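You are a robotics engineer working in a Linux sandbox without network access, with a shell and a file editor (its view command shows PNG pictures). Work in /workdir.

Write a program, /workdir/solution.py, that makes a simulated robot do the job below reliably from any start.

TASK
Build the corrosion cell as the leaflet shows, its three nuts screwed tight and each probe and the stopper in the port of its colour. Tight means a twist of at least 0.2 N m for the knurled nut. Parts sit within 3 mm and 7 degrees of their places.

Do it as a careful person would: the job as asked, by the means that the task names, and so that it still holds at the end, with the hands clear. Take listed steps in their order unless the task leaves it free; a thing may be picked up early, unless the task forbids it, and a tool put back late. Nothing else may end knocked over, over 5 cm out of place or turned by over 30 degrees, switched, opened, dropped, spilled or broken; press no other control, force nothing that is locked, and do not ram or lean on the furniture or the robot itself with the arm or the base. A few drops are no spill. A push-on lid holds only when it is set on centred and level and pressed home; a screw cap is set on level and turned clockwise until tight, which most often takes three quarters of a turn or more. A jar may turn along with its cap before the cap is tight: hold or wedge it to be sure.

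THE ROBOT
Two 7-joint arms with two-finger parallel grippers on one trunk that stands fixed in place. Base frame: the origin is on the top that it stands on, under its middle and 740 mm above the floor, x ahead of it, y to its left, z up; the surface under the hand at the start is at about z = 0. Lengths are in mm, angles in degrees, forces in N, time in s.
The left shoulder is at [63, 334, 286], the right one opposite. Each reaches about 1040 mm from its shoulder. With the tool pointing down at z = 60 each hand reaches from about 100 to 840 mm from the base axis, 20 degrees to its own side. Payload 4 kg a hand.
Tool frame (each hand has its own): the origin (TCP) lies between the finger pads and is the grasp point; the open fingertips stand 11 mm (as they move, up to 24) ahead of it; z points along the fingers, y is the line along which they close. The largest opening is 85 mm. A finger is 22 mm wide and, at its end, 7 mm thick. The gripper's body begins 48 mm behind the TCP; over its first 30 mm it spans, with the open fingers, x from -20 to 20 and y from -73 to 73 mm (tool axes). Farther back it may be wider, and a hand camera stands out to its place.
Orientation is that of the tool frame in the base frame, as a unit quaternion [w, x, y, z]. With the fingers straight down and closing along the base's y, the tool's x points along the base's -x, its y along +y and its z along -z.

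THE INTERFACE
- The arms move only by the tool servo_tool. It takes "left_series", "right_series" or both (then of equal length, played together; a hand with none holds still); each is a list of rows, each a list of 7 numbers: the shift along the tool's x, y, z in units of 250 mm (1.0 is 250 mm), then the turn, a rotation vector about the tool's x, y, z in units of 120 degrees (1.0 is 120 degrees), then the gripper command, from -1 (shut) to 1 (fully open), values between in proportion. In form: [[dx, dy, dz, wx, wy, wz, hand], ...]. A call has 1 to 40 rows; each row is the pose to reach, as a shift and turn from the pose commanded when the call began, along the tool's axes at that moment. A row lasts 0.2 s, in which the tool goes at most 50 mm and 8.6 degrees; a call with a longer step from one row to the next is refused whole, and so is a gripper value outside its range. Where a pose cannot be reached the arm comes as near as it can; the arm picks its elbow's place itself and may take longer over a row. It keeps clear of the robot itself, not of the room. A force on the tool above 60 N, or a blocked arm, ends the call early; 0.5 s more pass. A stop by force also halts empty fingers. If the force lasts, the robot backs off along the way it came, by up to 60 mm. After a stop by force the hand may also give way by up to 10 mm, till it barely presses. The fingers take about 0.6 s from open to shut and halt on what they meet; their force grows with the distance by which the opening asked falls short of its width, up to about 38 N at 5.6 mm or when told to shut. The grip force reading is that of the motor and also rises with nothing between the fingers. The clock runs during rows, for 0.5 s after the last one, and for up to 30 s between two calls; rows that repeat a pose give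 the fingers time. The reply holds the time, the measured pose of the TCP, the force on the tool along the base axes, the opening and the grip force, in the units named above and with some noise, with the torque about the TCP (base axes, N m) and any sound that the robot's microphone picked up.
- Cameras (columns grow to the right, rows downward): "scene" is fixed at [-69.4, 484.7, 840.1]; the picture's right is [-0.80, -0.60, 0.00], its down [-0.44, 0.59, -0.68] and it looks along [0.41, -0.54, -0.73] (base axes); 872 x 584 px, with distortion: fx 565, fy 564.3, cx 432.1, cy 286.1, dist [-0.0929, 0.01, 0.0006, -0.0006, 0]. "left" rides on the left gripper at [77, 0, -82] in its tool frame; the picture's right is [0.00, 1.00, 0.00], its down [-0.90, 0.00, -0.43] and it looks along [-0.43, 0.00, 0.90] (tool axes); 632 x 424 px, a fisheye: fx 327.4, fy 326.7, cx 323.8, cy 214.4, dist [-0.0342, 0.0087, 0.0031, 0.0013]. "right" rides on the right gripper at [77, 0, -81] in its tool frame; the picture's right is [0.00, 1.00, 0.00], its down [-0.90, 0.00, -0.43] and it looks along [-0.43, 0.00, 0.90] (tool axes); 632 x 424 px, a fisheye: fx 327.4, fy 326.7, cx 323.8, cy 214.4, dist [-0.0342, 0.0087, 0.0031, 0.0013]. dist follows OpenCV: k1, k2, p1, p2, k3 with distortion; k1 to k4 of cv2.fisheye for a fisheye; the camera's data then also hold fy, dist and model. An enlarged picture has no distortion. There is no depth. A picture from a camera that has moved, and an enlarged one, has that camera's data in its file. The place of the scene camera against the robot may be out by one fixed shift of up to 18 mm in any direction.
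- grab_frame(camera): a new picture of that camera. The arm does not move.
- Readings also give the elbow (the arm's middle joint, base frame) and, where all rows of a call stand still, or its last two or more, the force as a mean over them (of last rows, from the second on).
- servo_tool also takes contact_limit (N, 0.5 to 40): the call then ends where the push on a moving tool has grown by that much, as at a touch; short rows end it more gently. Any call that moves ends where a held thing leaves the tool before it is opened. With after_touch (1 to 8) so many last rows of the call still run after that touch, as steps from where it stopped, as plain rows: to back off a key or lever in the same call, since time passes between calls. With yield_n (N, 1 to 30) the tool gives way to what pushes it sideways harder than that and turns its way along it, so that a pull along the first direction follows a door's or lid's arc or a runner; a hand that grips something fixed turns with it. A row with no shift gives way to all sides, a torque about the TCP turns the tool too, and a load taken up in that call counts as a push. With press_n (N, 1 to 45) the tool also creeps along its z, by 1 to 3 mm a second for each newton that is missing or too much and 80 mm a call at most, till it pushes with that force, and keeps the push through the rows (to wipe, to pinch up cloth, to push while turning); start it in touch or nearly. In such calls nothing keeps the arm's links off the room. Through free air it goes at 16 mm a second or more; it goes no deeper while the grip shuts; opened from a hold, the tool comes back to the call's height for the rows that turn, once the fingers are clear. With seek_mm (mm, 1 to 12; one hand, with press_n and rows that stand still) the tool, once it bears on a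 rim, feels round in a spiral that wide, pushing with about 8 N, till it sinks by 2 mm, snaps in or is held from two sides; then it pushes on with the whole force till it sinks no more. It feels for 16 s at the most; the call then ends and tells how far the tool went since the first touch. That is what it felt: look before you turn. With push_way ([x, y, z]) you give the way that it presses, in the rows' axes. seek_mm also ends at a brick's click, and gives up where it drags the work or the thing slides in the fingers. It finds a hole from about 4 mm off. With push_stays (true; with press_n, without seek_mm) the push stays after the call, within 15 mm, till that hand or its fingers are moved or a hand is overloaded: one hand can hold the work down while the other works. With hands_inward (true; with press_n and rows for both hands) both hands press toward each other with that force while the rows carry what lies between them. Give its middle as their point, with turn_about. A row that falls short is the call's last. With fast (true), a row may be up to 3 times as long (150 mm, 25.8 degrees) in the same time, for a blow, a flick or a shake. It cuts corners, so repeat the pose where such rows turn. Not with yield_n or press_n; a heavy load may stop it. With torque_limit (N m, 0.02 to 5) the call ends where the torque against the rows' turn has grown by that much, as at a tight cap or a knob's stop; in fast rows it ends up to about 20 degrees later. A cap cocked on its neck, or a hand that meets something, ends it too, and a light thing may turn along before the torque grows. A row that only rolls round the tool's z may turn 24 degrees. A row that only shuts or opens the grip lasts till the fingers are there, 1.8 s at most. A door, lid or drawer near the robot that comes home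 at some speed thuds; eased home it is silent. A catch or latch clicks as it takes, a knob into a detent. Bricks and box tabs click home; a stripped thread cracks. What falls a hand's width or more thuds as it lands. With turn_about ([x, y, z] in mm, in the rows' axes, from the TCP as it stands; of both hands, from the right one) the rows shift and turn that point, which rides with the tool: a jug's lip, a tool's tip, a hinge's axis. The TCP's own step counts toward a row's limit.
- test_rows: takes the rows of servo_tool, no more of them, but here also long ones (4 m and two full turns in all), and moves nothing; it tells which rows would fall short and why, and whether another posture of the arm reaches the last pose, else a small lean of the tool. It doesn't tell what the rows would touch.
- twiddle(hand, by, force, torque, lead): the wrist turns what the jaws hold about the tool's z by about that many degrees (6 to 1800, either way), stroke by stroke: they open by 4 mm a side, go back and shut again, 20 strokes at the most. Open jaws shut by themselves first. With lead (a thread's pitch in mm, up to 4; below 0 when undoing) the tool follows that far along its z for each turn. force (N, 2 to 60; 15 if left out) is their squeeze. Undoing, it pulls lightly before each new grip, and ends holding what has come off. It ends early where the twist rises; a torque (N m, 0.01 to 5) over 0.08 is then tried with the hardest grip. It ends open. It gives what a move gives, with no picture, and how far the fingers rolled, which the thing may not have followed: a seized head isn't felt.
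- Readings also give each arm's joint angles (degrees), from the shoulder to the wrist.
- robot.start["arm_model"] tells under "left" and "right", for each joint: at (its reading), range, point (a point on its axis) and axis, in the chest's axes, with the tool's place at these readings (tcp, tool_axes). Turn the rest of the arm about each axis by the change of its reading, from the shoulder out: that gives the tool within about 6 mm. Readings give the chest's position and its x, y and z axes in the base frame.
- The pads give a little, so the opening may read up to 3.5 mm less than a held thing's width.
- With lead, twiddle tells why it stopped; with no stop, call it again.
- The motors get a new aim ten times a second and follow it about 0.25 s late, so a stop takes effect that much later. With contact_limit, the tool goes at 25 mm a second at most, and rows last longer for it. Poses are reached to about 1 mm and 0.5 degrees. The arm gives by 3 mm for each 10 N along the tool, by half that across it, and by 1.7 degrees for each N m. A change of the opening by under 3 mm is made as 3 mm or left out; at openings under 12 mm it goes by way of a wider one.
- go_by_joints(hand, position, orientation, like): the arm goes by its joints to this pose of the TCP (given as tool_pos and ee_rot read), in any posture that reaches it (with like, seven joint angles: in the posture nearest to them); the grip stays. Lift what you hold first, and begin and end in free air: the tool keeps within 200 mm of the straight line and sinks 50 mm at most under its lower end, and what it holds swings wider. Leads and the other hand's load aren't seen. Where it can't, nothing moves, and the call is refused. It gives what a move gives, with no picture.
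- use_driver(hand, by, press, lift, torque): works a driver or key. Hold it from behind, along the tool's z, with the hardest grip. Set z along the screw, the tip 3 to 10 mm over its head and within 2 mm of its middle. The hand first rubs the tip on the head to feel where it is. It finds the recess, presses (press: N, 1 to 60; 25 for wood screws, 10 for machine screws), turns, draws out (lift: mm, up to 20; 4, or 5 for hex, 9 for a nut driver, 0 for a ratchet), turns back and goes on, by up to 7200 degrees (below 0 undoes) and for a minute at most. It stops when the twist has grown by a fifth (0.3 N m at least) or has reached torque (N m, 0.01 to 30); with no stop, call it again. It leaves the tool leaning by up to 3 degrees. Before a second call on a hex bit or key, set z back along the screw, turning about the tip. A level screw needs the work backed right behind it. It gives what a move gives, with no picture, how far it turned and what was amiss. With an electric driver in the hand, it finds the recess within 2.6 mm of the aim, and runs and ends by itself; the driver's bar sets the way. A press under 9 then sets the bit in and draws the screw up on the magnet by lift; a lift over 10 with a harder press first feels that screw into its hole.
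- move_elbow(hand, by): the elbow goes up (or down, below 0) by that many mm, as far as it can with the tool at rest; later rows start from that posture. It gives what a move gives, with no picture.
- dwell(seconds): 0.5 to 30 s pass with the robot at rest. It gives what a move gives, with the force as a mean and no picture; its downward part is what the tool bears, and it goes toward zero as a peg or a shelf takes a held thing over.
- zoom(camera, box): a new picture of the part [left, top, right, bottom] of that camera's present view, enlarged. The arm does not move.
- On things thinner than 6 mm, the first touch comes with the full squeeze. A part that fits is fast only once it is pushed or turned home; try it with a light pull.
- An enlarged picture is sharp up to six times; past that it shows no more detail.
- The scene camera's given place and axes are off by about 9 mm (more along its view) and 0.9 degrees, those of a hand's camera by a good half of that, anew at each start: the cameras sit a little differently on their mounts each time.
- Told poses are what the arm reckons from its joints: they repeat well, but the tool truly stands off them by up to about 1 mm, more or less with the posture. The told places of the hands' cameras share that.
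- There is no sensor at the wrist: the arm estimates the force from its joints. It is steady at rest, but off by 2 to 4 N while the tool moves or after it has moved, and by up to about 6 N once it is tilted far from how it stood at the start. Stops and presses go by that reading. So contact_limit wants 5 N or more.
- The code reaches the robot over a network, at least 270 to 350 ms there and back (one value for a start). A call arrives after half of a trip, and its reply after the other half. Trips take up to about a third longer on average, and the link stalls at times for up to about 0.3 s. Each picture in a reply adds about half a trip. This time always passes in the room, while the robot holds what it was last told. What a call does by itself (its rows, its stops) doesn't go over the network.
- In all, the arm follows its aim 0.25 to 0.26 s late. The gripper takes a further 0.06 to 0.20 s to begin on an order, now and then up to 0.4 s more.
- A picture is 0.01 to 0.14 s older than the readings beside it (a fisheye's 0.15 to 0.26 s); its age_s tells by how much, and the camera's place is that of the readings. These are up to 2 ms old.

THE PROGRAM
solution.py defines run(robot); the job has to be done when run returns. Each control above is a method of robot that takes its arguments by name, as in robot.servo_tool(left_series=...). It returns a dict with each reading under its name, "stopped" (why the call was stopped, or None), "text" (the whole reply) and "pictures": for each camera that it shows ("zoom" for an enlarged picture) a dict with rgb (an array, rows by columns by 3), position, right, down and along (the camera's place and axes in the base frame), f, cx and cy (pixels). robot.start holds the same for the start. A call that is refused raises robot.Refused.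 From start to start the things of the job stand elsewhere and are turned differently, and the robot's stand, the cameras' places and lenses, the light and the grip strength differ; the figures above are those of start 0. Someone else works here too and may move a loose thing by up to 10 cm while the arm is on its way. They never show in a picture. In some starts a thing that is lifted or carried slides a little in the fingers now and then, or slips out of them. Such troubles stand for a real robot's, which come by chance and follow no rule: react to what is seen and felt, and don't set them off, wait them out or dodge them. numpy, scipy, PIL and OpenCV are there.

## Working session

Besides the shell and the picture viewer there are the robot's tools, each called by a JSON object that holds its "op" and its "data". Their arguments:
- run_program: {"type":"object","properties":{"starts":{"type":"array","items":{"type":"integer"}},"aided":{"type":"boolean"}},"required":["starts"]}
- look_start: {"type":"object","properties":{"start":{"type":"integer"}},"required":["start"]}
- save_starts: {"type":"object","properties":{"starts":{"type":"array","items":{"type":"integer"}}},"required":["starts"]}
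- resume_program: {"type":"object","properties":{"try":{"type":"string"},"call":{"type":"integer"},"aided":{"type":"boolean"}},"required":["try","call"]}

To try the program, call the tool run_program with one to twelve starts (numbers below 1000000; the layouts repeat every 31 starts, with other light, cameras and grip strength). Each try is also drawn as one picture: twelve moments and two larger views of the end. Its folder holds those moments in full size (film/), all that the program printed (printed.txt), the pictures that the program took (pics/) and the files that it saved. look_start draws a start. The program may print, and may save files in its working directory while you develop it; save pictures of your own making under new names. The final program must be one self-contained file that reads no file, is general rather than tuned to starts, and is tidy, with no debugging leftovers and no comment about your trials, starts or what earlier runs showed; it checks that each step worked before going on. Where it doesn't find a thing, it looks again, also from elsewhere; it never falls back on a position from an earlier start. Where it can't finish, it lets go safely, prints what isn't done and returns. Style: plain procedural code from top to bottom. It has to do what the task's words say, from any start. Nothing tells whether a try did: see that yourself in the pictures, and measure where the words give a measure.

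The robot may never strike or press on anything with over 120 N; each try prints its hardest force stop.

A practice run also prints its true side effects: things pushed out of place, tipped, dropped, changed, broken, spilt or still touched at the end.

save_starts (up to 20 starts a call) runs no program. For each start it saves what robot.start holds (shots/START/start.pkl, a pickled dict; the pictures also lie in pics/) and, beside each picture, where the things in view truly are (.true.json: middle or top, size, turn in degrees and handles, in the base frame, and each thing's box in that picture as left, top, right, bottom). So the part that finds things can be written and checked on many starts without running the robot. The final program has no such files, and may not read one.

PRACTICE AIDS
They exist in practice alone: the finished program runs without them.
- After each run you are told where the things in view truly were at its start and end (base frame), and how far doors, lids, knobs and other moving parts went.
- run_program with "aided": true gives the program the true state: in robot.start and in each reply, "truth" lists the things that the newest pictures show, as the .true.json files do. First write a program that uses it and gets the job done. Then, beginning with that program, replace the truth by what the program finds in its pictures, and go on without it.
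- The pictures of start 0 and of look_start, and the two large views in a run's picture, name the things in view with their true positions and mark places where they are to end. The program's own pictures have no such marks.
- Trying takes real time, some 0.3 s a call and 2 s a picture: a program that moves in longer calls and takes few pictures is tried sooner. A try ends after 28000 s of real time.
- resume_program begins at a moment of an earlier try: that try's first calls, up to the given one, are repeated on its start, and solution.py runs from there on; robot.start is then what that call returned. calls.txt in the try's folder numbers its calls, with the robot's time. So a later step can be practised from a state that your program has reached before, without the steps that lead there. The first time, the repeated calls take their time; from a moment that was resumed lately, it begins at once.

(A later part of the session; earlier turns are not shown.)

```bash
cd /workdir && cat src/p3_camera.py
```

```text
# ---------------------------------------------------------------- the hand cameras

def mount(view, correction):
    """Sets a view's camera pose from the tool's pose and a correction of the mount (a shift and a turn)."""
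    view.eye = view.p + view.R @ (CAMERA_PLACE + correction[:3])
    view.axes = view.R @ turn(correction[3:6], 1) @ CAMERA_AXES


def make_view(hand, picture, p, width):
    axes = Rotation.from_matrix(np.array([picture["right"], picture["down"], picture["along"]]).T).as_matrix()
    view = SimpleNamespace(hand=hand, picture=picture, p=np.array(p, float), R=axes @ CAMERA_AXES.T, width=width)
    view.rgb = cv2.GaussianBlur(picture["rgb"].astype(np.float32), (0, 0), 0.7)
    mount(view, state.mounts[hand])
    return view


def look(hand):
    ask("dwell", seconds=0.5)
    picture = ask("grab_frame", camera=hand)["pictures"][hand]
    return make_view(hand, picture, tool_pose(hand)[0], opening(hand))


def project(view, points):
    """Pixels of points in the base frame, by the fisheye model."""
    picture, v = view.picture, (points - view.eye) @ view.axes
    r = np.maximum(np.hypot(v[..., 0], v[..., 1]), 1e-9)
    angle = np.arctan2(r, v[..., 2])
    scale = angle * np.polyval([*picture["dist"][::-1], 1.0], angle ** 2) / r
    return v[..., :2] * scale[..., None] * [picture["f"], picture["fy"]] + [picture["cx"] - 0.5, picture["cy"] - 0.5]


def sample(image, pixels):
    """Values of an image at a two-dimensional array of pixels."""
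    return cv2.remap(image, pixels.astype(np.float32), None, cv2.INTER_LINEAR, borderMode=cv2.BORDER_REPLICATE)


def in_frame(view, pixels):
    rows, columns = view.rgb.shape[:2]
    middle = np.array([columns, rows]) / 2
    return (np.abs(pixels - middle) < middle - 4).all(-1) & (np.linalg.norm(pixels - middle, axis=-1) < 1.03 * view.picture["f"])


def solids(thing):
    """The opaque convex pieces of a thing, each as its corners."""
    if thing.kind == "base":
        pieces = [grid([-PLATE_HALF, PLATE_HALF], [-PLATE_HALF, PLATE_HALF], [0, PLATE_TOP])]
        pieces += [STUD_RADIUS * spoke(a) + drum(3.5, PLATE_TOP, STUD_TOP, 6) for a in STUD_BEARINGS]
    elif thing.kind == "holder":
        pieces = [grid(*np.outer(HOLDER_HALF, [-1, 1]), [0, HOLDER_TOP])]
    elif thing.kind == "leaflet":
        ends = [-LEAFLET_HALF, LEAFLET_HALF]
        pieces = [np.vstack([grid(ends, [0], [0]), grid(ends, [LEAFLET_DEPTH], [0, LEAFLET_TOP])])]
    elif thing.kind == "lid":
        pieces = [np.vstack([lid_rim(z, 24) for z in (0, LID_THICKNESS)]), drum(BOSS_RADIUS, LID_THICKNESS, SHAPES["lid"].height, 12)]
    else:
        pieces = [] if thing.kind == "tube" else [drum(SHAPES[thing.kind].radius + 0.5, 0, SHAPES[thing.kind].height, 12)]
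    return [on(thing, piece) for piece in pieces]


def hand_solids(view):
    margin = 1.5 if state.calibrated[view.hand] else 9.0
    return [view.p + grid(*zip(low - margin, high + margin)) @ view.R.T for low, high in hand_boxes(view.width)[:7]]


def robot_solids():
    pieces = [drum(48, 0, 60, 10), grid([-118, 74], [-30, 30], [85, 110]),
              np.vstack([circle(19, 105, 8), circle(19, 800, 8) - [180, 0, 0]])]
    return pieces + [drum(50, 0, 335, 10) + shoulder * [1, 1, 0] for shoulder in SHOULDER.values()]


def hidden(points, eye, pieces):
    """Which points lie behind one of these convex pieces, seen from the eye."""
    result = np.zeros(len(points), bool)
    rays = eye - points
    lengths = np.linalg.norm(rays, axis=1)
    for corners in pieces:
        middle = corners.mean(0)
        off_ray = np.linalg.norm(np.cross(eye - middle, rays), axis=1) / lengths
        near = np.flatnonzero(~result & (off_ray < np.linalg.norm(corners - middle, axis=1).max()))
        if len(near):
            planes = np.unique(ConvexHull(corners).equations.round(6), axis=0)
            rate = rays[near] @ planes[:, :3].T + 1e-12
            crossing = -(points[near] @ planes[:, :3].T + planes[:, 3]) / rate
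            enters = np.maximum(np.where(rate < 0, crossing, -np.inf).max(1), 1.5 / lengths[near])
            result[near] = enters < np.minimum(np.where(rate > 0, crossing, np.inf).min(1), 1.0)
    return result


def known_solids(without):
    return [piece for name, thing in state.things.items() if name != without for piece in solids(thing)]


def visible(view, points, without=None):
    """Which points a view shows, with the hand, the robot and all known things but one in the way."""
    pieces = hand_solids(view) + robot_solids() + known_solids(without)
    return in_frame(view, project(view, points)) & ~hidden(points, view.eye, pieces)


# ---------------------------------------------------------------- fitting a thing's edges to a picture

def ring_edge(radius, z, middle=(0.0, 0.0, 0.0)):
    """Edges are rows of a point and the edge's direction there."""
    count = int(np.clip(3 * radius, 16, 90))
    angles = np.arange(count) * 360.0 / count
    return np.hstack([radius * spoke(angles) + z * UP + middle, spoke(angles + 90)])


def line_edge(a, b, count):
    a, b = np.asarray(a, float), np.asarray(b, float)
    return np.hstack([a + np.outer((np.arange(count) + 0.5) / count, b - a), np.tile((b - a) / np.linalg.norm(b - a), (count, 1))])


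def loop_edge(corners, count):
    return np.vstack([line_edge(a, b, count) for a, b in zip(corners, np.roll(corners, -1, axis=0))])


def facing(edge, eye):
    """The part of an anticlockwise level outline whose wall is turned to the eye."""
    return edge[(np.cross(edge[:, 3:], UP) * (eye - edge[:, :3])).sum(1) > 0]


def flank_edges(radius, low, high, eye):
    """The two lines along which an upright cylinder curves out of sight."""
    distance = math.hypot(eye[0], eye[1])
    if distance < 1.3 * radius:
        return []
    feet = radius * spoke(bearing(eye) + np.array([-1, 1]) * math.degrees(math.acos(radius / distance)))
    return [line_edge(foot + low * UP, foot + high * UP, int(np.clip((high - low) / 3, 3, 14))) for foot in feet]


def drum_edges(radius, low, high, eye):
    """The flanks and the two rims that an upright cylinder shows to an eye."""
    top, foot = ring_edge(radius, high), ring_edge(radius, low)
    return flank_edges(radius, low, high, eye) + [top if eye[2] > high else facing(top, eye), foot if eye[2] < low else facing(foot, eye)]


def round_outline(thing, eye):
    """The edges of a disc, a cap, a nut or a probe. A hub or a rod shows only where it has fallen over."""
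    kind, radius, height = thing.kind, SHAPES[thing.kind].radius, SHAPES[thing.kind].height
    if thing.in_port:
        return drum_edges(radius, height - 9, height, eye)[:-1]
    head = (radius, HUB_HEIGHT if kind == "nut" else 0.0, height)
    edges = drum_edges(*head, eye)
    if kind in ("nut", "probe") and lie_of(thing):
        stem = (HUB_RADIUS, 0.0, HUB_HEIGHT) if kind == "nut" else (ROD_RADIUS, -rod_of(thing.name), 0.0)
        pairs = (np.vstack(edges), stem), (np.vstack(drum_edges(*stem, eye)), head)
        edges = [rows[~hidden(rows[:, :3], eye, [drum(*other, 16)])] for rows, other in pairs]
    if kind in BORES and eye[2] > height:
        edges += [ring_edge(BORES[kind], height)]
    if kind in BORES and eye[2] < -0.7 * math.hypot(eye[0], eye[1]):
        edges += [ring_edge(*ring) for ring in RECESSES[kind]]
    return edges


def outline(thing, eye):
    """The edges that a thing shows to an eye, both in the thing's own frame."""
    square = np.array([[-1, -1, 0], [1, -1, 0], [1, 1, 0], [-1, 1, 0]], float)
    if thing.kind == "base":
        rim = loop_edge(square * PLATE_HALF, 30)
        edges = [rim + [0, 0, PLATE_TOP, 0, 0, 0], facing(rim, eye), ring_edge(RING_RADIUS, RING_TOP)]
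    elif thing.kind == "holder":
        edges = [loop_edge(square * [*HOLDER_HALF, 0] + HOLDER_TOP * UP, 25)]
    elif thing.kind == "leaflet":
        edges = [loop_edge(np.array([[-LEAFLET_HALF, 0, 0], [LEAFLET_HALF, 0, 0], [LEAFLET_HALF, LEAFLET_DEPTH, LEAFLET_TOP],
                                     [-LEAFLET_HALF, LEAFLET_DEPTH, LEAFLET_TOP]]), 40)]
    elif thing.kind == "lid":
        radius = SHAPES["lid"].radius
        half = math.sqrt(radius ** 2 - LID_FLAT ** 2)
        rim = ring_edge(radius, LID_THICKNESS)
        rim = np.vstack([rim[rim[:, 1] > -LID_FLAT], line_edge([-half, -LID_FLAT, LID_THICKNESS], [half, -LID_FLAT, LID_THICKNESS], 18)])
        edges = [rim, ring_edge(PAINT_RADIUS, SHAPES["lid"].height)]
        edges += [ring_edge(PAINT_RADIUS, LID_THICKNESS, PORT_RADIUS * spoke(port)) for _, _, port in PROBES.values() if port]
        edges += [ring_edge(STUD_HOLE, LID_THICKNESS, STUD_RADIUS * spoke(stud)) for stud in STUD_BEARINGS]
        edges = [edge + [0, 0, PAINT_RISE, 0, 0, 0] for edge in edges]
    elif thing.kind == "tube":
        outer, height = SHAPES["tube"].radius, SHAPES["tube"].height
        edges = [ring_edge(radius, z) for radius in (outer, TUBE_BORE) for z in (0, height)] + flank_edges(outer, 0, height, eye)
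    else:
        edges = round_outline(thing, eye)
    return np.vstack(edges)


def edge_profiles(view, points, directions, reach):
    """Across each edge point, the picture's change of colour per pixel, in half-pixel steps out to reach."""
    pixels = project(view, points)
    along = project(view, points + 0.5 * directions) - pixels
    along /= np.maximum(np.linalg.norm(along, axis=1, keepdims=True), 1e-9)
    across = along[:, ::-1] * [1, -1]
    steps = np.arange(-2 * reach - 1, 2 * reach + 2) / 2
    places = pixels[:, None] + steps[:, None] * across[:, None]
    colours = sum(sample(view.rgb, places + k * along[:, None]) for k in (-1.5, 0, 1.5)) / 3
    change = np.linalg.norm(colours[:, 2:] - colours[:, :-2], axis=2)
    return pixels, across, ndimage.gaussian_filter1d(change, 1.0, axis=1)


def sureness(change):
    return change ** 2 / (change ** 2 + 5.0 ** 2)


def find_edges(view, points, directions):
    """The picture's edge next to each edge point: its pixel, its normal and how sure it is."""
    pixels, across, change = edge_profiles(view, points, directions, 3)
    before, here, after = change[:, :-2], change[:, 1:-1], change[:, 2:]
    steps = np.arange(-5, 6) / 2
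    merit = np.where((here > before) & (here >= after), here / (1 + (steps / 1.5) ** 2), 0)
    best = np.arange(len(points)), merit.argmax(1)
    bend = np.minimum(before[best] - 2 * here[best] + after[best], -1e-6)
    offset = steps[best[1]] + np.clip(0.25 * (before[best] - after[best]) / bend, -0.25, 0.25)
    return pixels + offset[:, None] * across, across, sureness(here[best]) * (merit[best] > 0)


def nudged(thing, freedoms, amounts, pivot):
    """A copy of a thing, shifted and turned about the pivot by these amounts of its freedoms."""
    twist = amounts @ np.array([freedom.way for freedom in freedoms])
    R, result = turn(twist[3:], 1), copy_of(thing)
    result.at, result.axes = pivot + R @ (thing.at - pivot) + twist[:3], R @ thing.axes
    return result


def shift(way, search, spread=50.0):
    """A freedom of a fit: how far to search along it, and how far the thing is expected to stray."""
    return SimpleNamespace(way=np.r_[way, 0, 0, 0], search=search, spread=spread)


def swivel(axis, search, spread=50.0):
    return SimpleNamespace(way=np.r_[0, 0, 0, axis], search=search, spread=spread)


def seen_edges(thing, view):
    """The edges of a thing that a view can show, in the thing's frame, and their share of all its edges."""
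    edges = outline(thing, thing.axes.T @ (view.eye - thing.at))
    points = on(thing, edges[:, :3])
    shown = visible(view, points, thing.name)
    if thing.kind in ("base", "lid"):
        shown &= ~hidden(points, view.eye, solids(thing)[1:])
    return edges[shown], shown.mean()


def fit_edges(thing, views, freedoms, pivot=None):
    """Moves a copy of a thing along its freedoms until its edges lie on those in the pictures.

    The copy's support is the share of its visible edges that the pictures bear out; its count tells how many are visible.
    """
    pivot = thing.at if pivot is None else pivot
    seen = [(view, *seen_edges(thing, view)) for view in views]
    seen = [(view, edges) for view, edges, share in seen if share > 0.15]
    amounts, unit = np.zeros(len(freedoms)), np.eye(len(freedoms))
    if not seen:
        return SimpleNamespace(**{**vars(thing), "support": 0.0, "count": 0})

    def pixels_at(trial):
        moved = nudged(thing, freedoms, trial, pivot)
        return np.vstack([project(view, on(moved, edges[:, :3])) for view, edges in seen])

    def slopes_at(trial, across):
        return np.stack([((pixels_at(trial + 0.1 * e) - pixels_at(trial)) * across).sum(1) * 10 for e in unit], 1)

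    def gather(function, trial, *extra):
        moved = nudged(thing, freedoms, trial, pivot)
        found = [function(view, on(moved, edges[:, :3]), edges[:, 3:] @ moved.axes.T, *extra) for view, edges in seen]
        return [np.concatenate(column) for column in zip(*found)]

    search, spread = np.array([[freedom.search, freedom.spread] for freedom in freedoms], float).T
    slopes = slopes_at(amounts, gather(edge_profiles, amounts, 1)[1])
    reach = int(min((np.abs(slopes) @ search).max(), 60)) + 2
    change = gather(edge_profiles, amounts, reach)[2]
    merit = np.sqrt(np.maximum(change - ndimage.uniform_filter1d(change, 21, axis=1), 0).clip(0, 25))
    counts = np.clip(np.ceil(search * np.abs(slopes).max(0)), 0, (12, 12, 12, 8, 4, 2, 2)[np.count_nonzero(search)]).astype(int)
    merit = ndimage.gaussian_filter1d(merit, max(0.5, (search * np.abs(slopes).max(0) / np.maximum(counts, 1)).max()), axis=1)
    trials = np.stack(np.meshgrid(*[np.arange(-n, n + 1) * s / max(n, 1) for s, n in zip(search, counts)]), -1).reshape(-1, len(freedoms))
    columns = np.rint(2 * (trials @ slopes.T + reach)).astype(int).clip(0, 4 * reach)
    scores = merit[np.arange(len(merit)), columns].mean(1)
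    amounts = trials[np.argmax(scores * np.exp(-0.02 * ((trials / spread) ** 2).sum(1)))]
    for _ in range(4):
        found, across, sure = gather(find_edges, amounts)
        for _ in range(2):
            miss, slopes = ((found - pixels_at(amounts)) * across).sum(1), slopes_at(amounts, across)
            weights = sure / (1 + (miss / 0.6) ** 2) * 40 / len(miss)
            normal = slopes.T @ (weights[:, None] * slopes) + np.diag(spread ** -2)
            amounts = amounts + np.linalg.solve(normal, slopes.T @ (weights * miss) - amounts / spread ** 2)
    result = nudged(thing, freedoms, amounts, pivot)
    result.support, result.count = float((sure * (np.abs(miss) < 1.0)).mean()), len(miss)
    return result


def sliding(thing, search, search_turn=4.0):
    """The freedoms of a thing on a level surface."""
    keyed = thing.kind in ("lid", *FIXTURES) or lie_of(thing) == 90
    return [shift([1, 0, 0], search), shift([0, 1, 0], search)] + [swivel(UP, search_turn, search_turn + 1)] * keyed


def fit_mount(hand, views):
    """Finds how the camera truly sits on a hand, from its views of the base, and tells whether they agree."""
    base = state.things["base"]
    freedoms, spread = sliding(base, 0), np.array([6, 6, 6, 0.6, 0.6, 0.6])
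    fits = [fit_edges(fit_edges(base, [view], sliding(base, 20) + [shift(UP, 0, 8)]), [view],
                      sliding(base, 3, 1) + [shift(UP, 6, 8)]) for view in views]
    pairs = [(view, fit) for view, fit in zip(views, fits) if fit.support > 0.4]
    if len(pairs) < 4:
        return False
    x = np.r_[state.mounts[hand], 0, 0, 0]
    for _ in range(3):
        matches = []
        for view, fit in pairs:
            edges = seen_edges(fit, view)[0]
            matches.append((view, edges[:, :3], *find_edges(view, on(fit, edges[:, :3]), edges[:, 3:] @ fit.axes.T)))

        def misses(trial):
            moved, rows = nudged(base, freedoms, trial[6:], base.at), [trial[:6] / spread]
            for view, points, found, across, sure in matches:
                mount(view, trial[:6])
                rows.append(sure * ((found - project(view, on(moved, points))) * across).sum(1))
            return np.concatenate(rows)

        x = least_squares(misses, least_squares(misses, x, loss="soft_l1").x, loss="cauchy", f_scale=0.6).x
        miss = np.median(np.abs(misses(x)))
        pairs = [(view, nudged(base, freedoms, x[6:], base.at)) for view, _ in pairs]
    if miss > 0.6:
        return False
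    state.mounts[hand], state.calibrated[hand], state.things["base"] = x[:6], True, pairs[0][1]
    note("mount", hand, miss, len(pairs), x)
    return True
```

```bash
cd /workdir && cat src/p4_find.py
```

```text
# ---------------------------------------------------------------- finding things by their colours

def tones(view):
    """The picture as log brightness and two log colour ratios, each against the table's."""
    if not hasattr(view, "tones"):
        rgb = cv2.GaussianBlur(view.rgb, (0, 0), 0.8) + 1
        raw = np.log(np.dstack([rgb.mean(2), rgb[..., 0] / rgb[..., 1], rgb[..., 2] / rgb[..., 1]]))
        places = grid(np.arange(60, 480, 12), np.arange(-380, 440, 12), [0])
        places = places[visible(view, places)]
        if len(places) > 150 or view.hand not in state.table_tone:
            state.table_tone[view.hand] = np.median(sample(raw, project(view, places)[None])[0], axis=0)
        view.tones = raw - state.table_tone[view.hand]
    return view.tones


def likeness(view, colour):
    """How well each pixel matches a colour, from 0 to 1. The mirror disc has no colour of its own, only an edge."""
    tone = tones(view)
    if colour == "edge":
        slope = np.hypot(*np.gradient(tone[..., 0]))
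        return slope ** 2 / (slope ** 2 + 0.02 ** 2)
    middle, spread = np.array(COLOURS[colour], np.float32)
    return np.exp(-0.5 * (((tone - middle) / spread) ** 2).sum(2))


def band(inner, outer, z):
    return np.vstack([circle(radius, z, int(3 * radius) + 6) for radius in np.linspace(inner, outer, 4)])


def paint_of(thing):
    return PROBES[thing.name][0] if thing.kind == "probe" else PAINTS[thing.kind]


def template(thing):
    """Where a thing shows a colour (weight above 0) and where it does not: a list of colour, level points, weight."""
    kind = thing.kind
    side = np.linspace(-1, 1, 30)
    plate, rim = grid(side, side, [0]), np.vstack([grid(side, [-1, 1], [0]), grid([-1, 1], side, [0])])
    if kind == "base":
        word = grid(np.arange(-24, 25, 2), [-76, -74, -72], [PLATE_TOP])
        return [("plate", 80 * plate + PLATE_TOP * UP, 0.7), ("plate", 96 * rim + PLATE_TOP * UP, -0.7),
                ("plate", word, -0.15), ("brass", circle(23, RING_TOP, 60), 0.5)]
    if kind == "holder":
        top = np.array([*HOLDER_HALF, 0])
        return [("grey", 0.9 * top * plate + HOLDER_TOP * UP, 0.6), ("grey", (top + 25) * rim + HOLDER_TOP * UP, -0.6),
                ("edge", top * rim + HOLDER_TOP * UP, 0.8), ("edge", (top - 9) * rim + HOLDER_TOP * UP, -0.8)]
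    if kind == "leaflet":
        slope, across = np.array([0, LEAFLET_DEPTH / LEAFLET_TOP, 1]), grid(np.arange(-200, 201, 5), [0], [0])
        beside = grid([-240, -230, -220, 220, 230, 240], [0], [0])
        layers = [("cream", across - [0, 15, 0], -0.3), ("cream", across + (LEAFLET_TOP + 20) * slope, -0.2)]
        for z in (10, LEAFLET_TOP / 2, LEAFLET_TOP - 10):
            layers += [("cream", across + z * slope, 0.4), ("cream", beside + z * slope, -0.2)]
        return layers
    if kind == "lid":
        ports = [(paint, PORT_RADIUS * spoke(port) + band(7, 11, LID_THICKNESS), 0.1) for paint, _, port in PROBES.values() if port]
        return ports + [("white", band(52, 64, LID_THICKNESS), 0.6), ("white", band(92, 100, LID_THICKNESS), -0.6)]
    shape, colour = SHAPES[kind], paint_of(thing)
    if lie_of(thing) == 90:
        inner, outer = min(shape.radius, shape.height / 2), math.hypot(shape.radius, shape.height / 2)
        return [(colour, band(1, 0.8 * inner, shape.radius), 1.0), (colour, band(outer + 6, outer + 13, shape.radius), -1.0)]
    if kind == "tube":
        return [(colour, band(48, 56, 40), 1.2), (colour, band(85, 100, 40), -0.6), (colour, band(2, 20, 40), -0.6)]
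    if kind == "disc":
        return [(colour, circle(shape.radius, shape.height, 60), 1.3), (colour, band(2, 13, shape.height), -1.0),
                (colour, band(30, 38, shape.height), -0.5)]
    return [(colour, band(BORES.get(kind, 2) + 2, shape.radius - 2, shape.height), 1.0),
            (colour, band(shape.radius + 9, shape.radius + 16, shape.height), -1.0)]


def colour_map(views, colour, z):
    """A plan of the level z: how well each cell matches the colour in the views that show it."""
    cells = grid(MAP_X, MAP_Y, [z]).reshape(len(MAP_X), len(MAP_Y), 3)
    total, weight = np.zeros((2, len(MAP_X), len(MAP_Y)), np.float32)
    for view in views:
        coarse = cells[1::3, 1::3].reshape(-1, 3)
        shown = visible(view, coarse) * (400 / np.linalg.norm(coarse - view.eye, axis=1)) ** 3
        shown = cv2.resize(shown.reshape(cells[1::3, 1::3].shape[:2]), total.shape[::-1])
        total += shown * sample(likeness(view, colour), project(view, cells))
        weight += shown
    return total / (weight + 0.1)


def candidates(name, views, level=0.0, lie=0, lift=0.0):
    """The free places at a level over which the views, laid over each other, look most like that thing."""
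    thing = laid(name, level * UP, lie)
    layers, maps = template(thing), {}
    for colour, points, _ in layers:
        if (colour, points[0, 2]) not in maps:
            maps[colour, points[0, 2]] = colour_map(views, colour, level + lift + points[0, 2])
    yaws = {"base": np.arange(0, 360, 6), "lid": np.arange(0, 360, 10), "holder": np.arange(0, 180, 5),
            "leaflet": np.arange(-160, -19, 4)}.get(thing.kind, [0])
    scores = np.zeros((len(yaws), len(MAP_X), len(MAP_Y)), np.float32)
    for score, yaw in zip(scores, yaws):
        for colour, points, weight in layers:
            cells = np.rint((points @ turn(UP, yaw).T)[:, :2] / MAP_STEP).astype(int)
            reach = np.abs(cells).max()
            kernel = np.zeros((2 * reach + 1, 2 * reach + 1), np.float32)
            np.add.at(kernel, tuple((cells + reach).T), weight / len(points))
            score += cv2.filter2D(maps[colour, points[0, 2]], -1, kernel, borderType=cv2.BORDER_CONSTANT)
    places, found = grid(MAP_X, MAP_Y, [level]), []
    best = scores.max(0).ravel() * is_free(places)
    while len(found) < 4 and best.max() > max(0.15, 0.55 * found[0].score if found else 0):
        i = best.argmax()
        found.append(new_thing(name, places[i] + lift * UP, yaws[scores.reshape(len(yaws), -1)[:, i].argmax()]))
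        found[-1].score = float(best[i])
        best[np.linalg.norm(places - places[i], axis=1) < (1.8 * SHAPES[thing.kind].radius if thing.kind in SHAPES else 100)] = 0
    return found


def is_free(places):
    """Which places lie on the table, the base, the holder or the lid, and have no known thing on them."""
    faces, sky = [solids(thing)[0] for thing in state.things.values() if thing.kind in ("base", "holder", "lid")], 1e6 * UP
    return ~hidden(places + 3 * UP, sky, known_solids(None)) & ((places[:, 2] < 3) | hidden(places - 3 * UP, sky, faces))


def best_views(thing, views):
    worth = [seen_edges(thing, view)[1] / np.linalg.norm(view.eye - thing.at) for view in views]
    return [views[i] for i in np.argsort(worth)[::-1][:3]]


def locate(name, views):
    """Looks for a thing where it stands before the work, and notes it where the views bear it out best."""
    fits = []
    for spot in candidates(name, views, HOLDER_TOP if name in PROBES else 0.0):
        nearest = best_views(spot, views)
        fit = fit_edges(fit_edges(spot, nearest, sliding(spot, 10, 5)), nearest, sliding(spot, 2, 1))
        note("candidate", name, fit.at, yaw_of(fit), fit.score, fit.support)
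        if fit.support > LEAST_SUPPORT[fit.kind] and is_free(fit.at[None])[0]:
            fits.append(fit)
    if fits:
        state.things[name] = max(fits, key=lambda fit: fit.score * fit.support)


def has_its_colour(thing, view):
    shape, colour = SHAPES[thing.kind], paint_of(thing)
    points = on(thing, circle(max(0.7 * shape.radius, shape.wall), 0.75 * shape.height, 24))
    return colour == "edge" or sample(likeness(view, colour), project(view, points)[None]).mean() > 0.1


def stands_in_port(probe, view):
    """Whether the top of a probe's handle shows where it belongs. Its edges tell little against the port's ring."""
    top = on(probe, circle(0.77 * SHAPES["probe"].radius, SHAPES["probe"].height, 24))
    share = (sample(likeness(view, paint_of(probe)), project(view, top)[None]) > 0.1).mean()
    note("in_port", probe.name, share)
    return share > 0.55


def adopt(fit):
    """Notes a fit as the thing's place, if the pictures bear it out."""
    note("fit", fit.name, fit.at, fit.at - state.things[fit.name].at, yaw_of(fit), tilt_of(fit), fit.support)
    if fit.support < LEAST_SUPPORT[fit.kind]:
        return False
    state.things[fit.name].at, state.things[fit.name].axes = fit.at, fit.axes
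    return True


def sight(name, view, either_way_up=False):
    """Measures anew where a resting thing is; tells whether it is still there."""
    thing = state.things[name]
    freedoms = sliding(thing, 8, 2) + [shift(UP, 0, 1.0)] * (thing.kind in ("base", "lid"))
    fit = fit_edges(thing, [view], freedoms)
    if either_way_up and thing.kind in UPENDED_BONUS and lie_of(thing) != 90:
        both = fit, fit_edges(upended(thing), [view], freedoms)
        fit = max(both, key=lambda fit: fit.support + UPENDED_BONUS[fit.kind] * (lie_of(fit) == 180))
    return (thing.kind != "probe" or has_its_colour(fit, view)) and adopt(fit)


def move_cell(before):
    """Takes all that is in the cell along with the one part whose place has just been measured anew."""
    after = state.things[before.name]
    swivelled = after.axes @ before.axes.T
    for part in [state.things[name] for name in state.cell if name != before.name]:
        part.at, part.axes = after.at + swivelled @ (part.at - before.at), swivelled @ part.axes


def sight_cell(view):
    """Measures anew where the cell is, by its lid or else by its base."""
    before = copy_of(state.things["lid" if "lid" in state.cell else "base"])
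    seen = sight(before.name, view)
    move_cell(before)
    return seen


def sight_height(name, view, play=0.3):
    """Measures anew how high a thing is that can only move up and down: on a stud or between the fingers."""
    thing = state.things[name]
    return adopt(fit_edges(thing, [view], [shift(UP, 12, 5.0), shift([1, 0, 0], play, play), shift([0, 1, 0], play, play)]))


def sight_held(name, view):
    """Measures anew how a thing sits between the fingers. The lid's weight can also swing it."""
    if name != "lid":
        return sight_height(name, view)
    ahead, across = spoke(heading_of(view.R)), view.R[:, 1]
    freedoms = [shift(UP, 12, 8), shift(ahead, 0, 2), shift(across, 0, 1), swivel(across, 8, 4), swivel(ahead, 0, 2), swivel(UP, 8, 4)]
    return adopt(fit_edges(state.things[name], [view], freedoms, pivot=view.p + 20 * view.R[:, 2]))


# ---------------------------------------------------------------- surveying the table

def sweep(radius, twist=0.0):
    """Views of the whole table from high up, three from each hand."""
    views = []
    for hand in HANDS:
        for outward in (-55, -5, 40):
            if travel(hand, *around(hand, outward, radius, 420, twist, lean=-14)):
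                note("survey", hand, outward)
                views.append(look(hand))
    return views


def views_over(hand, at, stations, most=math.inf):
    """Views of a place from stations over it, each a height, a twist of the hand and a shift along the tool's x and y."""
    views, rows = [], obstacles()
    for z, twist, x, y in stations:
        R = tool_axes(bearing(at - SHOULDER[hand]) + twist)
        p, R = within_reach(hand, level_with(at + R @ [x, y, 0], z), R)
        if len(views) < most and clearance(p, R, 85, UP, rows) > 15 and (swing if views and z > 214 else travel)(hand, p, R):
            note("cal", hand, z, twist)
            views.append(look(hand))
    return views


def calibrate(views):
    """Finds the base roughly, and then on it how both cameras sit. Adds the views taken for that."""
    stations = [(330, -90, 0, -70), (330, 0, -70, 0), (330, 90, 40, 70), (215, 120, 0, 30),
                (215, 60, -60, -30), (215, 0, 20, -30), (215, -60, -60, 30), (215, -120, 0, 0)]
    for base in candidates("base", views)[:2]:
        state.things["base"] = base
        for hand in HANDS[::-1]:
            if not state.calibrated[hand]:
                close = views_over(hand, base.at, stations)
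                if not fit_mount(hand, close):
                    break
                views += close
        del state.things["base"]
    for view in views:
        mount(view, state.mounts[view.hand])
    return all(state.calibrated.values())


def locate_all(names, views):
    """Looks for those of these things that are not known; tells whether all are known then."""
    for name in names:
        if name not in state.things:
            locate(name, views)
    return all(name in state.things for name in names)


def survey():
    """Finds the whole kit, looking again from elsewhere for what is missing."""
    names = [*FIXTURES, "lid", "cap", "tube", *NUTS, "disc", *PROBES]
    views = [make_view(hand, state.robot.start["pictures"][hand], tool_pose(hand)[0], opening(hand)) for hand in HANDS]
    for hand in HANDS:
        p, R = state.aim[hand]
        move(hand, level_with(p, max(p[2], 400)), step=40)
    for radius, twist in SWEEPS:
        views += sweep(radius, twist)
        if (all(state.calibrated.values()) or calibrate(views)) and locate_all(names, views):
            feet = [rows[rows[:, 2] < 25] for rows in [robot_body(), *map(body, state.things.values())]]
            state.table = ConvexHull(np.vstack(feet)[:, :2]).equations
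            return
    raise Unfinished("not found: " + ", ".join(name for name in names if name not in state.things))


# ---------------------------------------------------------------- finding what was moved or has fallen

def tumbling(thing):
    """The freedoms of a thing that may rest on anything."""
    tips = [swivel(UP, 0, 5), swivel(thing.axes[:, 1], 12, 15)] if lie_of(thing) == 90 else [swivel(axis, 10, 10) for axis in np.eye(3)[:2]]
    return [shift([1, 0, 0], 0, 5), shift([0, 1, 0], 0, 5), shift(UP, 10, 10), *tips] + [swivel(UP, 0, 5)] * (thing.kind == "lid")


def guesses(spot, lies):
    """The ways in which a thing can rest at a spot with these lies: flat, lying, or with one side up on something."""
    flat = [laid(spot.name, spot.at, lie, yaw=yaw_of(spot)) for lie in lies if lie != 90]
    lying = [laid(spot.name, spot.at, 90, toward) for toward in range(0, 360, 15) if 90 in lies]
    propped = [laid(spot.name, spot.at, abs(lie - 10), toward, yaw_of(spot)) for lie in lies if lie != 90 for toward in range(0, 360, 45)]
    return flat + lying + propped * (spot.kind != "probe")


def likely_spots(name, views):
    """Where the colours hint at a thing on all that it can have fallen on, the best first: each a score and guesses."""
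    thing, spots = new_thing(name, [0, 0, 0]), []
    for level in [0.0, PLATE_TOP, HOLDER_TOP] + [lid.at[2] + LID_THICKNESS for lid in state.things.values() if lid.kind == "lid"]:
        if thing.kind == "probe":  # It lies, stands on its rod, or has its rod in a hole.
            ways = [(90, 0.0, (90,)), (0, rod_of(name), (0,))] + ([(0, 0.0, (0,))] if level > rod_of(name) + 5 else [])
        else:
            ways = [(lie, 0.0, SHAPES[thing.kind].lies) for lie in SHAPES[thing.kind].lies[:2]]
        for lie, lift, lies in ways:
            spots += [(spot.score, guesses(spot, lies)) for spot in candidates(name, views, level, lie, lift)]
    return sorted(spots, key=lambda spot: -spot[0])


def is_buried(thing):
    """Whether a thing would be inside the holder or the leaflet, but for a rod in its hole."""
    points = np.array([middle_of(thing), on(thing, -rod_of(thing.name) * UP) if lie_of(thing) == 90 else middle_of(thing)])
    return hidden(points, 1e6 * UP, [solids(state.things[name])[0] for name in ("holder", "leaflet")]).any()


def evidence(fit):
    """How much speaks for a fit. One that is not propped up is the likelier."""
    if is_buried(fit):
        return -math.inf
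    level = min(abs(tilt_of(fit) - lie) for lie in (0, 90, 180)) < 0.01
    return (fit.support - LEAST_SUPPORT[fit.kind] * (0.84 if level else 1.0)) * fit.count


def fit_fallen(guessed, views):
    """Of these ways for a thing to rest, the one that the views bear out best."""
    views, floor = best_views(guessed[0], views), underside(guessed[0]) - 1 - SHAPES[guessed[0].kind].radius / 25
    fits = loose = sorted([fit_edges(guess, views, sliding(guess, 10, 8), middle_of(guess)) for guess in guessed], key=evidence)[::-1]
    for most in (5, 2) if len(fits) > 1 else ():
        loose = sorted([fit_edges(fit, views, tumbling(fit), middle_of(fit)) for fit in loose[:most]], key=evidence)[::-1]
        fits = fits + [fit for fit in loose if underside(fit) > floor]
    best = max(fits, key=evidence)
    note("candidate", best.name, guessed[0].at, "best", middle_of(best), tilt_of(best), best.support, best.count)
    return best


def close_views(thing):
    """Views of a thing from close by and from three sides."""
    shape, at, views = SHAPES[thing.kind], middle_of(thing), []
    height = max(170, at[2] + 100 + shape.radius)
    for hand in sorted(HANDS, key=lambda hand: abs(apart(at, SHOULDER[hand]) - 420)):
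        if len(views) < 3:
            set_opening(hand, 85)
            views += views_over(hand, at, [(height, twist, x, 0) for x in (20, 90) for twist in (0, 110, -110, 55, -55)], 3 - len(views))
    return views


def is_genuine(fit, views):
    """Whether a fit has its thing's colour, and is not some known thing. The disc's empty seat looks much like the disc."""
    middle = middle_of(fit)
    if is_buried(fit) or (fit.name == "disc" and apart(middle, state.things["base"].at) < 12 and middle[2] < PLATE_TOP + 5):
        return False
    others = [thing for thing in state.things.values() if thing.kind in ("nut", "probe")]
    return all(np.linalg.norm(middle - middle_of(other)) > 15 for other in others) and has_its_colour(fit, best_views(fit, views)[0])


def is_new(guessed, earlier):
    return all(len(guessed) != len(other) or np.linalg.norm(guessed[0].at - other[0].at) > 8 for other in earlier)


def search(lost, views, tried):
    """Looks for a thing where it was and wherever it can have fallen, then at the likeliest new spots from close by."""
    options, fits = [], []
    for score, guessed in [(0.6, [lost])] + likely_spots(lost.name, views):
        if len(options) < 9 and is_new(guessed, tried + [other for _, _, other in options]):
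            fit = fit_fallen(guessed, views)
            options.append((score * fit.support ** 2 * math.sqrt(fit.count) * (0.2 + is_genuine(fit, views)), fit, guessed))
    for _, rough, guessed in sorted(options, key=lambda option: -option[0])[:3]:
        views += close_views(rough)
        tried.append(guessed)
        fit = fit_fallen(guessed, views)
        if fit.support > LEAST_SUPPORT[fit.kind] and is_genuine(fit, views):
            fits.append(fit)
            if fit.support > 1.6 * LEAST_SUPPORT[fit.kind]:
                break
    return fits


def find_again(name, hand):
    """Looks for a thing that may not be where it was: first from over that place, then all over the table."""
    note("find_again", name)
    rise(hand)
    set_opening(hand, 85)
    lost, moved, tried, fits = state.things.pop(name), [], [], []
    views = views_over(hand, lost.at, [(330, twist, x, y) for twist, x, y in ((0, -60, 0), (70, -30, 90), (-70, -30, -90))])
    if name == "base":
        moved = [name]
    elif name in PROBES and views and apart(lost.at, state.things["holder"].at) < HOLDER_HALF[0] and not sight("holder", views[0]):
        moved = ["holder"] + [other for other in PROBES if other not in (name, *state.cell)]
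        state.things = {other: thing for other, thing in state.things.items() if other not in moved}
    for more in (None, *SWEEPS):
        views += sweep(*more) if more else []
        if locate_all(moved, views):
            if name in moved:
                return
            fits += search(lost, views, tried)
            if any(fit.support > 1.35 * LEAST_SUPPORT[fit.kind] for fit in fits):
                break
    if not fits:
        raise Unfinished(f"the {name} is nowhere to be seen")
    state.things[name] = max(fits, key=evidence)
    note("found", name, state.things[name].at, state.things[name].axes[:, 2], state.things[name].support)
```

```bash
cd /workdir && cat src/p5_task.py
```

```text
# ---------------------------------------------------------------- taking, carrying and setting down

def seat_of(name):
    """Where a part belongs, going by the newest sight of the base or the lid."""
    base, lid, kind = state.things["base"], state.things["lid"], state.things[name].kind
    if kind == "probe":
        port = PROBES[name][2]
        at = on(lid, SHAPES["lid"].height * UP if port is None else PORT_RADIUS * spoke(port) + LID_THICKNESS * UP)
    elif kind == "nut":
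        at = on(lid, STUD_RADIUS * spoke(state.studs[name]) + (SEAT_HEIGHT[kind] - SEAT_HEIGHT["lid"]) * UP)
    else:
        at = on(base, SEAT_HEIGHT[kind] * UP)
    return as_goal(new_thing(name, at, yaw_of(base)), seat=True)


def is_seated(name):
    thing, seat = state.things[name], seat_of(name)
    aligned = tilt_of(thing) < 4 and (name != "lid" or abs(wrap(yaw_of(thing) - yaw_of(seat))) < 3)
    return aligned and np.linalg.norm(thing.at - seat.at) < 2.5


def holds(plan):
    return state.grip[plan.hand] == -1 and opening(plan.hand) > 2 and state.now[plan.hand + "_grasp_force"] > 10


def holds_as_planned(plan):
    """Whether the opening is the thing's width. A makeshift grip may turn the thing, so any width will do for it."""
    return holds(plan) and (plan.makeshift or -3.6 < opening(plan.hand) - plan.width < 2.5)


def hold_on(thing, hand):
    """A thing's place and axes in the tool's frame."""
    p, R = tool_pose(hand)
    return SimpleNamespace(at=R.T @ (thing.at - p), axes=R.T @ thing.axes)


def square_up(hold, kind, grip):
    """Corrects a hold for the pads having centred the thing and set its axis along their faces."""
    axis, pinch = hold.axes[:, 2], (fingertip(grip.width) - 8) * UP
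    R = turn(np.cross(axis, axis * [1, 0, 1]), math.degrees(1))
    hold.at, hold.axes = pinch + R @ (hold.at - pinch), R @ hold.axes
    hold.at[1] = -grip.side * SHAPES[kind].wall


def follow(name, hand):
    """Notes a held thing where the tool now has it."""
    thing, (p, R) = state.things[name], tool_pose(hand)
    thing.at, thing.axes = p + R @ state.hold.at, R @ state.hold.axes


def let_go(hand, way):
    set_opening(hand, opening(hand) + 13)
    p, R = state.aim[hand]
    play(hand, steps((p, R), (p + 25 * way, R), 8) + steps((p + 25 * way, R), (p + 110 * way, R), 30))


def take(name, plan):
    """Looks at a thing from above and from close by, grips it and lifts it. Tells whether it did."""
    thing, hand = state.things[name], plan.hand
    planned = copy_of(thing)
    p, R = grip_pose(thing, plan.take, plan)
    way = way_in(thing.kind, R)
    set_opening(hand, plan.width + plan.play)
    if not travel(hand, p + HOVER * way, R) or not reaches(hand, p, R):
        return False
    for stand_off in (45, 0):
        note("take", name, stand_off)
        seen = sight(name, look(hand), either_way_up=True)
        as_planned = seen and apart(thing.at, planned.at) < 6 and np.linalg.norm(rotvec(thing.axes @ planned.axes.T)) < 10
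        aim = grip_pose(thing, plan.take, plan)[0] + stand_off * way
        if not as_planned or move(hand, aim, R, contact_limit=12)["stopped"]:
            move(hand, p + HOVER * way, R, step=15)
            if not seen:
                find_again(name, hand)
            return False
    set_opening(hand, 0)
    if not holds_as_planned(plan):
        set_opening(hand, max(opening(hand), plan.width) + 13)
        move(hand, p + HOVER * way, R, step=15)
        return False
    note("gripped", name)
    state.hold, thing.in_port = hold_on(thing, hand), False
    if not plan.makeshift:
        square_up(state.hold, thing.kind, plan)
    move(hand, aim + 110 * way, R, step=15)
    return True


def pose_for(plan):
    """The tool's pose that has the held thing level at the plan's goal."""
    R = tool_axes(plan.leave, plan.lean + plan.tip)
    R = righting(R @ state.hold.axes[:, 2]) @ R
    if plan.goal.seat and plan.goal.kind == "lid":
        R = turn(UP, yaw_of(plan.goal) - bearing(R @ state.hold.axes[:, 0])) @ R
    return plan.goal.at - R @ state.hold.at, R


def plan_route(name, plan, over_goal, leaving, arriving, twist):
    """How a held thing passes all others on its way to a pose over its goal: best low, and over the bare table.

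    The hand climbs to a first pose with the axes leaving, goes from start to end, and comes down from a last pose with
    the axes arriving. It twists either early, from first to start, or late, from end to last.
    """
    hand, shape, here = plan.hand, SHAPES[state.things[name].kind], state.aim[plan.hand]
    load = state.hold.at + drum(shape.radius, -rod_of(name), shape.height, 16) @ state.hold.axes.T
    boxes, rows = np.vstack([hand_boxes(plan.width), [[load.min(0), load.max(0)]]]), obstacles([name])
    bystanders, lowest, best = obstacles([name, *state.cell]), max(here[0][2], over_goal[0][2]), None
    for z in np.arange(lowest, max(lowest, 370) + 1, 15):
        first, last = within_reach(hand, level_with(here[0], z), leaving), within_reach(hand, level_with(over_goal[0], z), arriving)
        climbs = [steps(low, high, 40) for low, high in ((here, first), (over_goal, last))]
        for early, bow in itertools.product({twist, 0.0}, (0, -70, 70, -140, 140)):
            starts = [(first[0], turn(UP, angle) @ leaving) for angle in np.linspace(0, early, 8)]
            ends = [(last[0], turn(UP, angle) @ arriving) for angle in np.linspace(early - twist, 0, 8)]
            poses = route(hand, starts[-1], ends[0], bow)
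            passed = starts + poses + ends + [pose for climb in climbs for pose in climb[len(climb) // 2:]]
            lack = max(0.0, 18 - min(room(boxes, *pose, rows) for pose in passed))
            cost = lack + z / 50 + abs(bow) / 100 + 0.5 * (early != twist) + 0.4 * overflown(poses, bystanders)
            if cost < cost_of(best):
                best = SimpleNamespace(first=first, start=starts[-1], end=ends[0], last=last, early=early, bow=bow, cost=cost)
        if best.cost < z / 50 + 0.3:
            break
    note("carry", name, best.cost, best.first[0][2], best.bow, best.early, twist)
    return best


def carry(name, plan):
    """Takes a held thing to a place over its goal. Tells whether it got there."""
    hand, kind = plan.hand, state.things[name].kind
    (p0, R0), (p, R) = state.aim[hand], pose_for(plan)
    p = p + max(plan.goal.entry + 50, 110 - plan.goal.at[2]) * way_in(kind, R)
    leaving, arriving = [tool_axes(heading_of(axes)) if plan.tip else axes for axes in (R0, R)]
    twist = twist_of(hand, p, arriving) - twist_of(hand, p0, leaving)
    twist = twist if (plan.tip or not plan.lean) and abs(twist) > 40 else 0.0
    way = plan_route(name, plan, (p, R), leaving, arriving, twist)
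    going = (way.first[0][2] < p0[2] + 2 and not plan.tip) or not move(hand, *way.first, step=25)["stopped"]
    if going and way.early:
        going = swing(hand, *way.start) and holds(plan)
    going = going and not play(hand, route(hand, state.aim[hand], way.end, way.bow))["stopped"]
    if going and way.early != twist:
        going = swing(hand, *way.last) and holds(plan)
    return going and not move(hand, p, R, step=25)["stopped"] and np.linalg.norm(tool_pose(hand)[0] - p) < 10


def sight_load(name, plan):
    """Measures anew how a thing sits in the grip and where its seat is. Tells whether both are still there."""
    hand, kind = plan.hand, state.things[name].kind
    view = look(hand)
    follow(name, hand)
    if not holds(plan):
        return False
    if sight_held(name, view):
        state.hold = hold_on(state.things[name], hand)
    if plan.goal.seat and kind != "lid" and apart(state.things[name].at, plan.goal.at) < 20:
        if not sight_cell(view) and "lid" not in state.cell:
            return False
        plan.goal = seat_of(name)
    return True


def has_caught(name, plan):
    """Whether a thing that was lowered has stopped short of its goal. On the table it may come down with one edge first."""
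    thing, highest = state.things[name], plan.goal.at[2] + (2 if plan.goal.entry else 12)
    follow(name, plan.hand)
    note("touch", name, thing.at - plan.goal.at)
    if thing.at[2] > highest:
        sight_load(name, plan)
    return holds(plan) and thing.at[2] > highest


def set_down(name, plan):
    """Lowers a held thing to its goal by sight and then by touch; where it catches, feels round and tries to the side."""
    thing, hand, entry = state.things[name], plan.hand, plan.goal.entry
    note("over", name)
    if not sight_load(name, plan):
        return False
    for nudge in NUDGES:
        p, R = pose_for(plan)
        move(hand, p + (entry + 10) * UP, R, step=6, contact_limit=12)
        note("enter", name, nudge)
        if not sight_load(name, plan):
            return False
        p, R = pose_for(plan)
        p = p + turn(UP, heading_of(R)) @ [*nudge, 0]
        above = (p + (entry + 8) * UP, R)
        poses = steps(state.aim[hand], above, 3) + [above] + steps(above, (p - 3 * UP, R), 3)
        play(hand, poses + poses[-1:], contact_limit=8)
        caught = has_caught(name, plan)
        if caught and plan.goal.seat and thing.kind != "probe":
            play(hand, [state.aim[hand]] * 2, press_n=8, seek_mm=3, push_way=(R.T @ -UP).tolist())
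            caught = has_caught(name, plan)
        if not caught:
            return holds(plan)
        move(hand, state.aim[hand][0] + (plan.goal.at[2] + entry + 10 - thing.at[2]) * UP, step=6)
    return False


def deliver(name, plan):
    """Carries a held thing to the plan's goal and leaves it there. Tells whether it did; if not, it may still be held."""
    thing, hand = state.things[name], plan.hand
    note("lifted", name)
    arrived = sight_load(name, plan) and carry(name, plan) and set_down(name, plan)
    if holds(plan) and not arrived:
        return False
    follow(name, hand)
    if apart(thing.at, plan.goal.at) < 6:
        thing.at[2], thing.axes = plan.goal.at[2], righting(thing.axes[:, 2]) @ thing.axes
        thing.in_port = plan.goal.seat and name in PROBES
    if arrived:
        let_go(hand, way_in(thing.kind, state.aim[hand][1]))
    note("after", name)
    if plan.makeshift or not (arrived and sight_left(name, look(hand))):
        find_again(name, hand)
    return arrived


def sight_left(name, view):
    """Checks on a thing that the hand has just left, and on the cell that it may stand in."""
    thing = state.things[name]
    if name != "lid" and apart(thing.at, state.things["base"].at) < PLATE_HALF:
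        sight_cell(view)
    return stands_in_port(thing, view) if thing.in_port else sight(name, view)


def study_base(hand, heading):
    """Looks at the base from close above, and for it if it is not there."""
    p, R = grip_pose(seat_of("lid"), heading, new_grip("lid"))
    set_opening(hand, 85)
    note("study", "base")
    if travel(hand, p + 90 * UP, R) and not sight_cell(look(hand)):
        before, parts = state.things["base"], {name: state.things.pop(name) for name in state.cell[1:]}
        find_again("base", hand)
        state.things.update(parts)
        move_cell(before)


def put_back(name, plan, origin):
    """Returns a held thing that did not go in to where it was taken from."""
    deliver(name, SimpleNamespace(**{**vars(plan), "leave": plan.take, "tip": 0.0, "goal": as_goal(origin)}))
    if holds(plan):
        raise Unfinished(f"the {name} goes neither to its seat nor back")
    if "lid" not in state.cell:
        study_base(plan.hand, plan.leave)


def fit_part(name):
    """Brings a part to its seat, by way of the table where no one grip does it, and tries again after a mishap."""
    shunned = []
    for _ in range(24):
        plan = plan_move(name, seat_of(name), shunned)
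        if not plan:
            raise Unfinished(f"no grip reaches the {name}")
        note("plan", name, plan)
        if name == "lid" and plan.goal.seat:
            study_base(plan.hand, plan.leave)  # The lid will hide it.
            plan.goal = seat_of(name)
        origin = copy_of(state.things[name])
        if take(name, plan):
            if deliver(name, plan) and is_seated(name):
                state.cell.append(name)
                return
            if holds(plan):
                put_back(name, plan, origin)
        shunned = shunned + [plan] if apart(origin.at, state.things[name].at) < 6 else []
    raise Unfinished(f"the {name} does not go to its seat")


# ---------------------------------------------------------------- the nuts

def stroke(hand, back, forth=0.0, sink=0.0):
    """Opens, rolls back, shuts on the nut and turns it clockwise."""
    p, R = state.aim[hand]
    loose = (SHAPES["nut"].width + 10) / 42.5 - 1
    out = np.linspace(0, back, math.ceil(back / 22.5) + 1).tolist() + [back]
    home = np.linspace(0, 1, math.ceil(forth / 22.5) + 1).tolist() + [1.0]
    rows = [[0, 0, 0, 0, 0, -angle / 120, loose] for angle in out]
    rows += [[0, 0, share * sink / 250, 0, 0, (share * forth - back) / 120, -1] for share in home]
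    reply = ask("servo_tool", **{hand + "_series": rows})
    state.grip[hand] = -1.0
    track(hand, p + sink * R[:, 2], R @ turn(UP, forth - back), sure=not reply["stopped"])


def resists(hand):
    """Takes a new grip on the nut and turns slowly. Tells whether the twist rises to what is asked for."""
    stroke(hand, 60)
    p, R = state.aim[hand]
    return bool(play(hand, [(p, R @ turn(UP, angle)) for angle in np.arange(2.5, 61, 2.5)], torque_limit=TIGHT)["stopped"])


def view_of_stud(name, hand):
    """A new view of a nut on its stud, with the cell and so the stud measured anew."""
    view = look(hand)
    sight_cell(view)
    state.things[name].at = level_with(seat_of(name).at, state.things[name].at[2])
    return view


def turn_nut(name, stance, degrees):
    """Turns a nut on its stud, stroke by stroke, and measures its height afterward. Tells whether it is tight."""
    nut, hand = state.things[name], stance.hand
    p, R = grip_pose(nut, stance.heading, stance)
    set_opening(hand, SHAPES["nut"].width + 13)
    if not travel(hand, p + 60 * UP, R):
        raise Unfinished(f"the {hand} arm finds no way to the {name}")
    note("stand", name)
    if not sight(name, view_of_stud(name, hand)) or move(hand, *grip_pose(nut, stance.heading, stance), contact_limit=12)["stopped"]:
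        raise Unfinished(f"the fingers do not get round the {name}")
    count = max(1, round((degrees - 60) / (2 * stance.sweep)))
    sink = min(PITCH * degrees / 360, max(0.0, thread_left(name)))
    for k in range(count):
        stroke(hand, stance.sweep * (2 if k else 1), 2 * stance.sweep, sink / count)
        if not holds_as_planned(stance):
            raise Unfinished(f"the {name} is no longer between the fingers")
    tight = resists(hand)
    set_opening(hand, SHAPES["nut"].width + 13)
    move(hand, state.aim[hand][0] + 60 * UP, step=15)
    nut.at = nut.at - sink * UP
    note("turned", name, tight)
    sight_height(name, view_of_stud(name, hand))
    note("gains", name, tight, thread_left(name))
    return tight and thread_left(name) < 0.75 * THREAD


def thread_left(name):
    """How far a nut stands above the lid."""
    return state.things[name].at[2] - state.things["lid"].at[2] - LID_THICKNESS


def handiest_nut(stud):
    """Of the nuts that are not on a stud yet, the one that is easiest to bring to this one."""
    options = []
    for name in [name for name in NUTS if name not in state.studs]:
        state.studs[name] = stud
        plan = plan_move(name, seat_of(name), ())
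        del state.studs[name]
        options.append((cost_of(plan) + 30 * bool(plan and not plan.goal.seat), name))
    return min(options)[1]


def fit_nuts():
    """Runs all three nuts down to just short of the lid, so that it is not pulled askew, then tightens them in turn.

    The pads slip on a nut only at more than the twist asked for, so the strokes cannot overdo it.
    """
    stances = {}
    for stud in STUD_BEARINGS:
        name = handiest_nut(stud)
        state.studs[name] = stud
        fit_part(name)
        stances[name] = plan_stance(name)
        turn_nut(name, stances[name], 360 * (THREAD / PITCH - 0.5))
    for degrees in (600, 420):
        for name in state.studs:
            turn_nut(name, stances[name], degrees)
    loose = list(state.studs)
    for degrees in (240, 600, 600, 600):
        loose = [name for name in loose if not turn_nut(name, stances[name], degrees)]
    if loose:
        print(f"Turned home, but not felt to be tight: {', '.join(loose)}.")


# ---------------------------------------------------------------- the job

def begin(robot):
    state.robot, state.now = robot, robot.start
    state.aim = {hand: tool_pose(hand) for hand in HANDS}
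    state.trust, state.grip = dict.fromkeys(HANDS, 1), dict.fromkeys(HANDS, 1.0)
    state.parked, state.calibrated = dict.fromkeys(HANDS, False), dict.fromkeys(HANDS, False)
    state.mounts = {hand: np.zeros(6) for hand in HANDS}
    state.things, state.cell, state.studs, state.table_tone = {}, ["base"], {}, {}


def clear_hands():
    """Sets down by touch whatever a hand still holds, and takes both hands away."""
    for hand in HANDS:
        if state.grip[hand] == -1 and opening(hand) > 1.5:
            move(hand, level_with(state.aim[hand][0], 20), step=5, contact_limit=8)
            let_go(hand, UP)
    for hand in HANDS:
        park(hand)


def run(robot):
    begin(robot)
    to_do = ["disc", "cap", "tube", "lid", "nuts", *PROBES]
    try:
        survey()
        while to_do:
            if to_do[0] == "nuts":
                fit_nuts()
            else:
                fit_part(to_do[0])
            del to_do[0]
    except (Unfinished, robot.Refused) as trouble:
        print(f"Stopped: {trouble}. Not done: {', '.join(to_do)}.")
    clear_hands()
```

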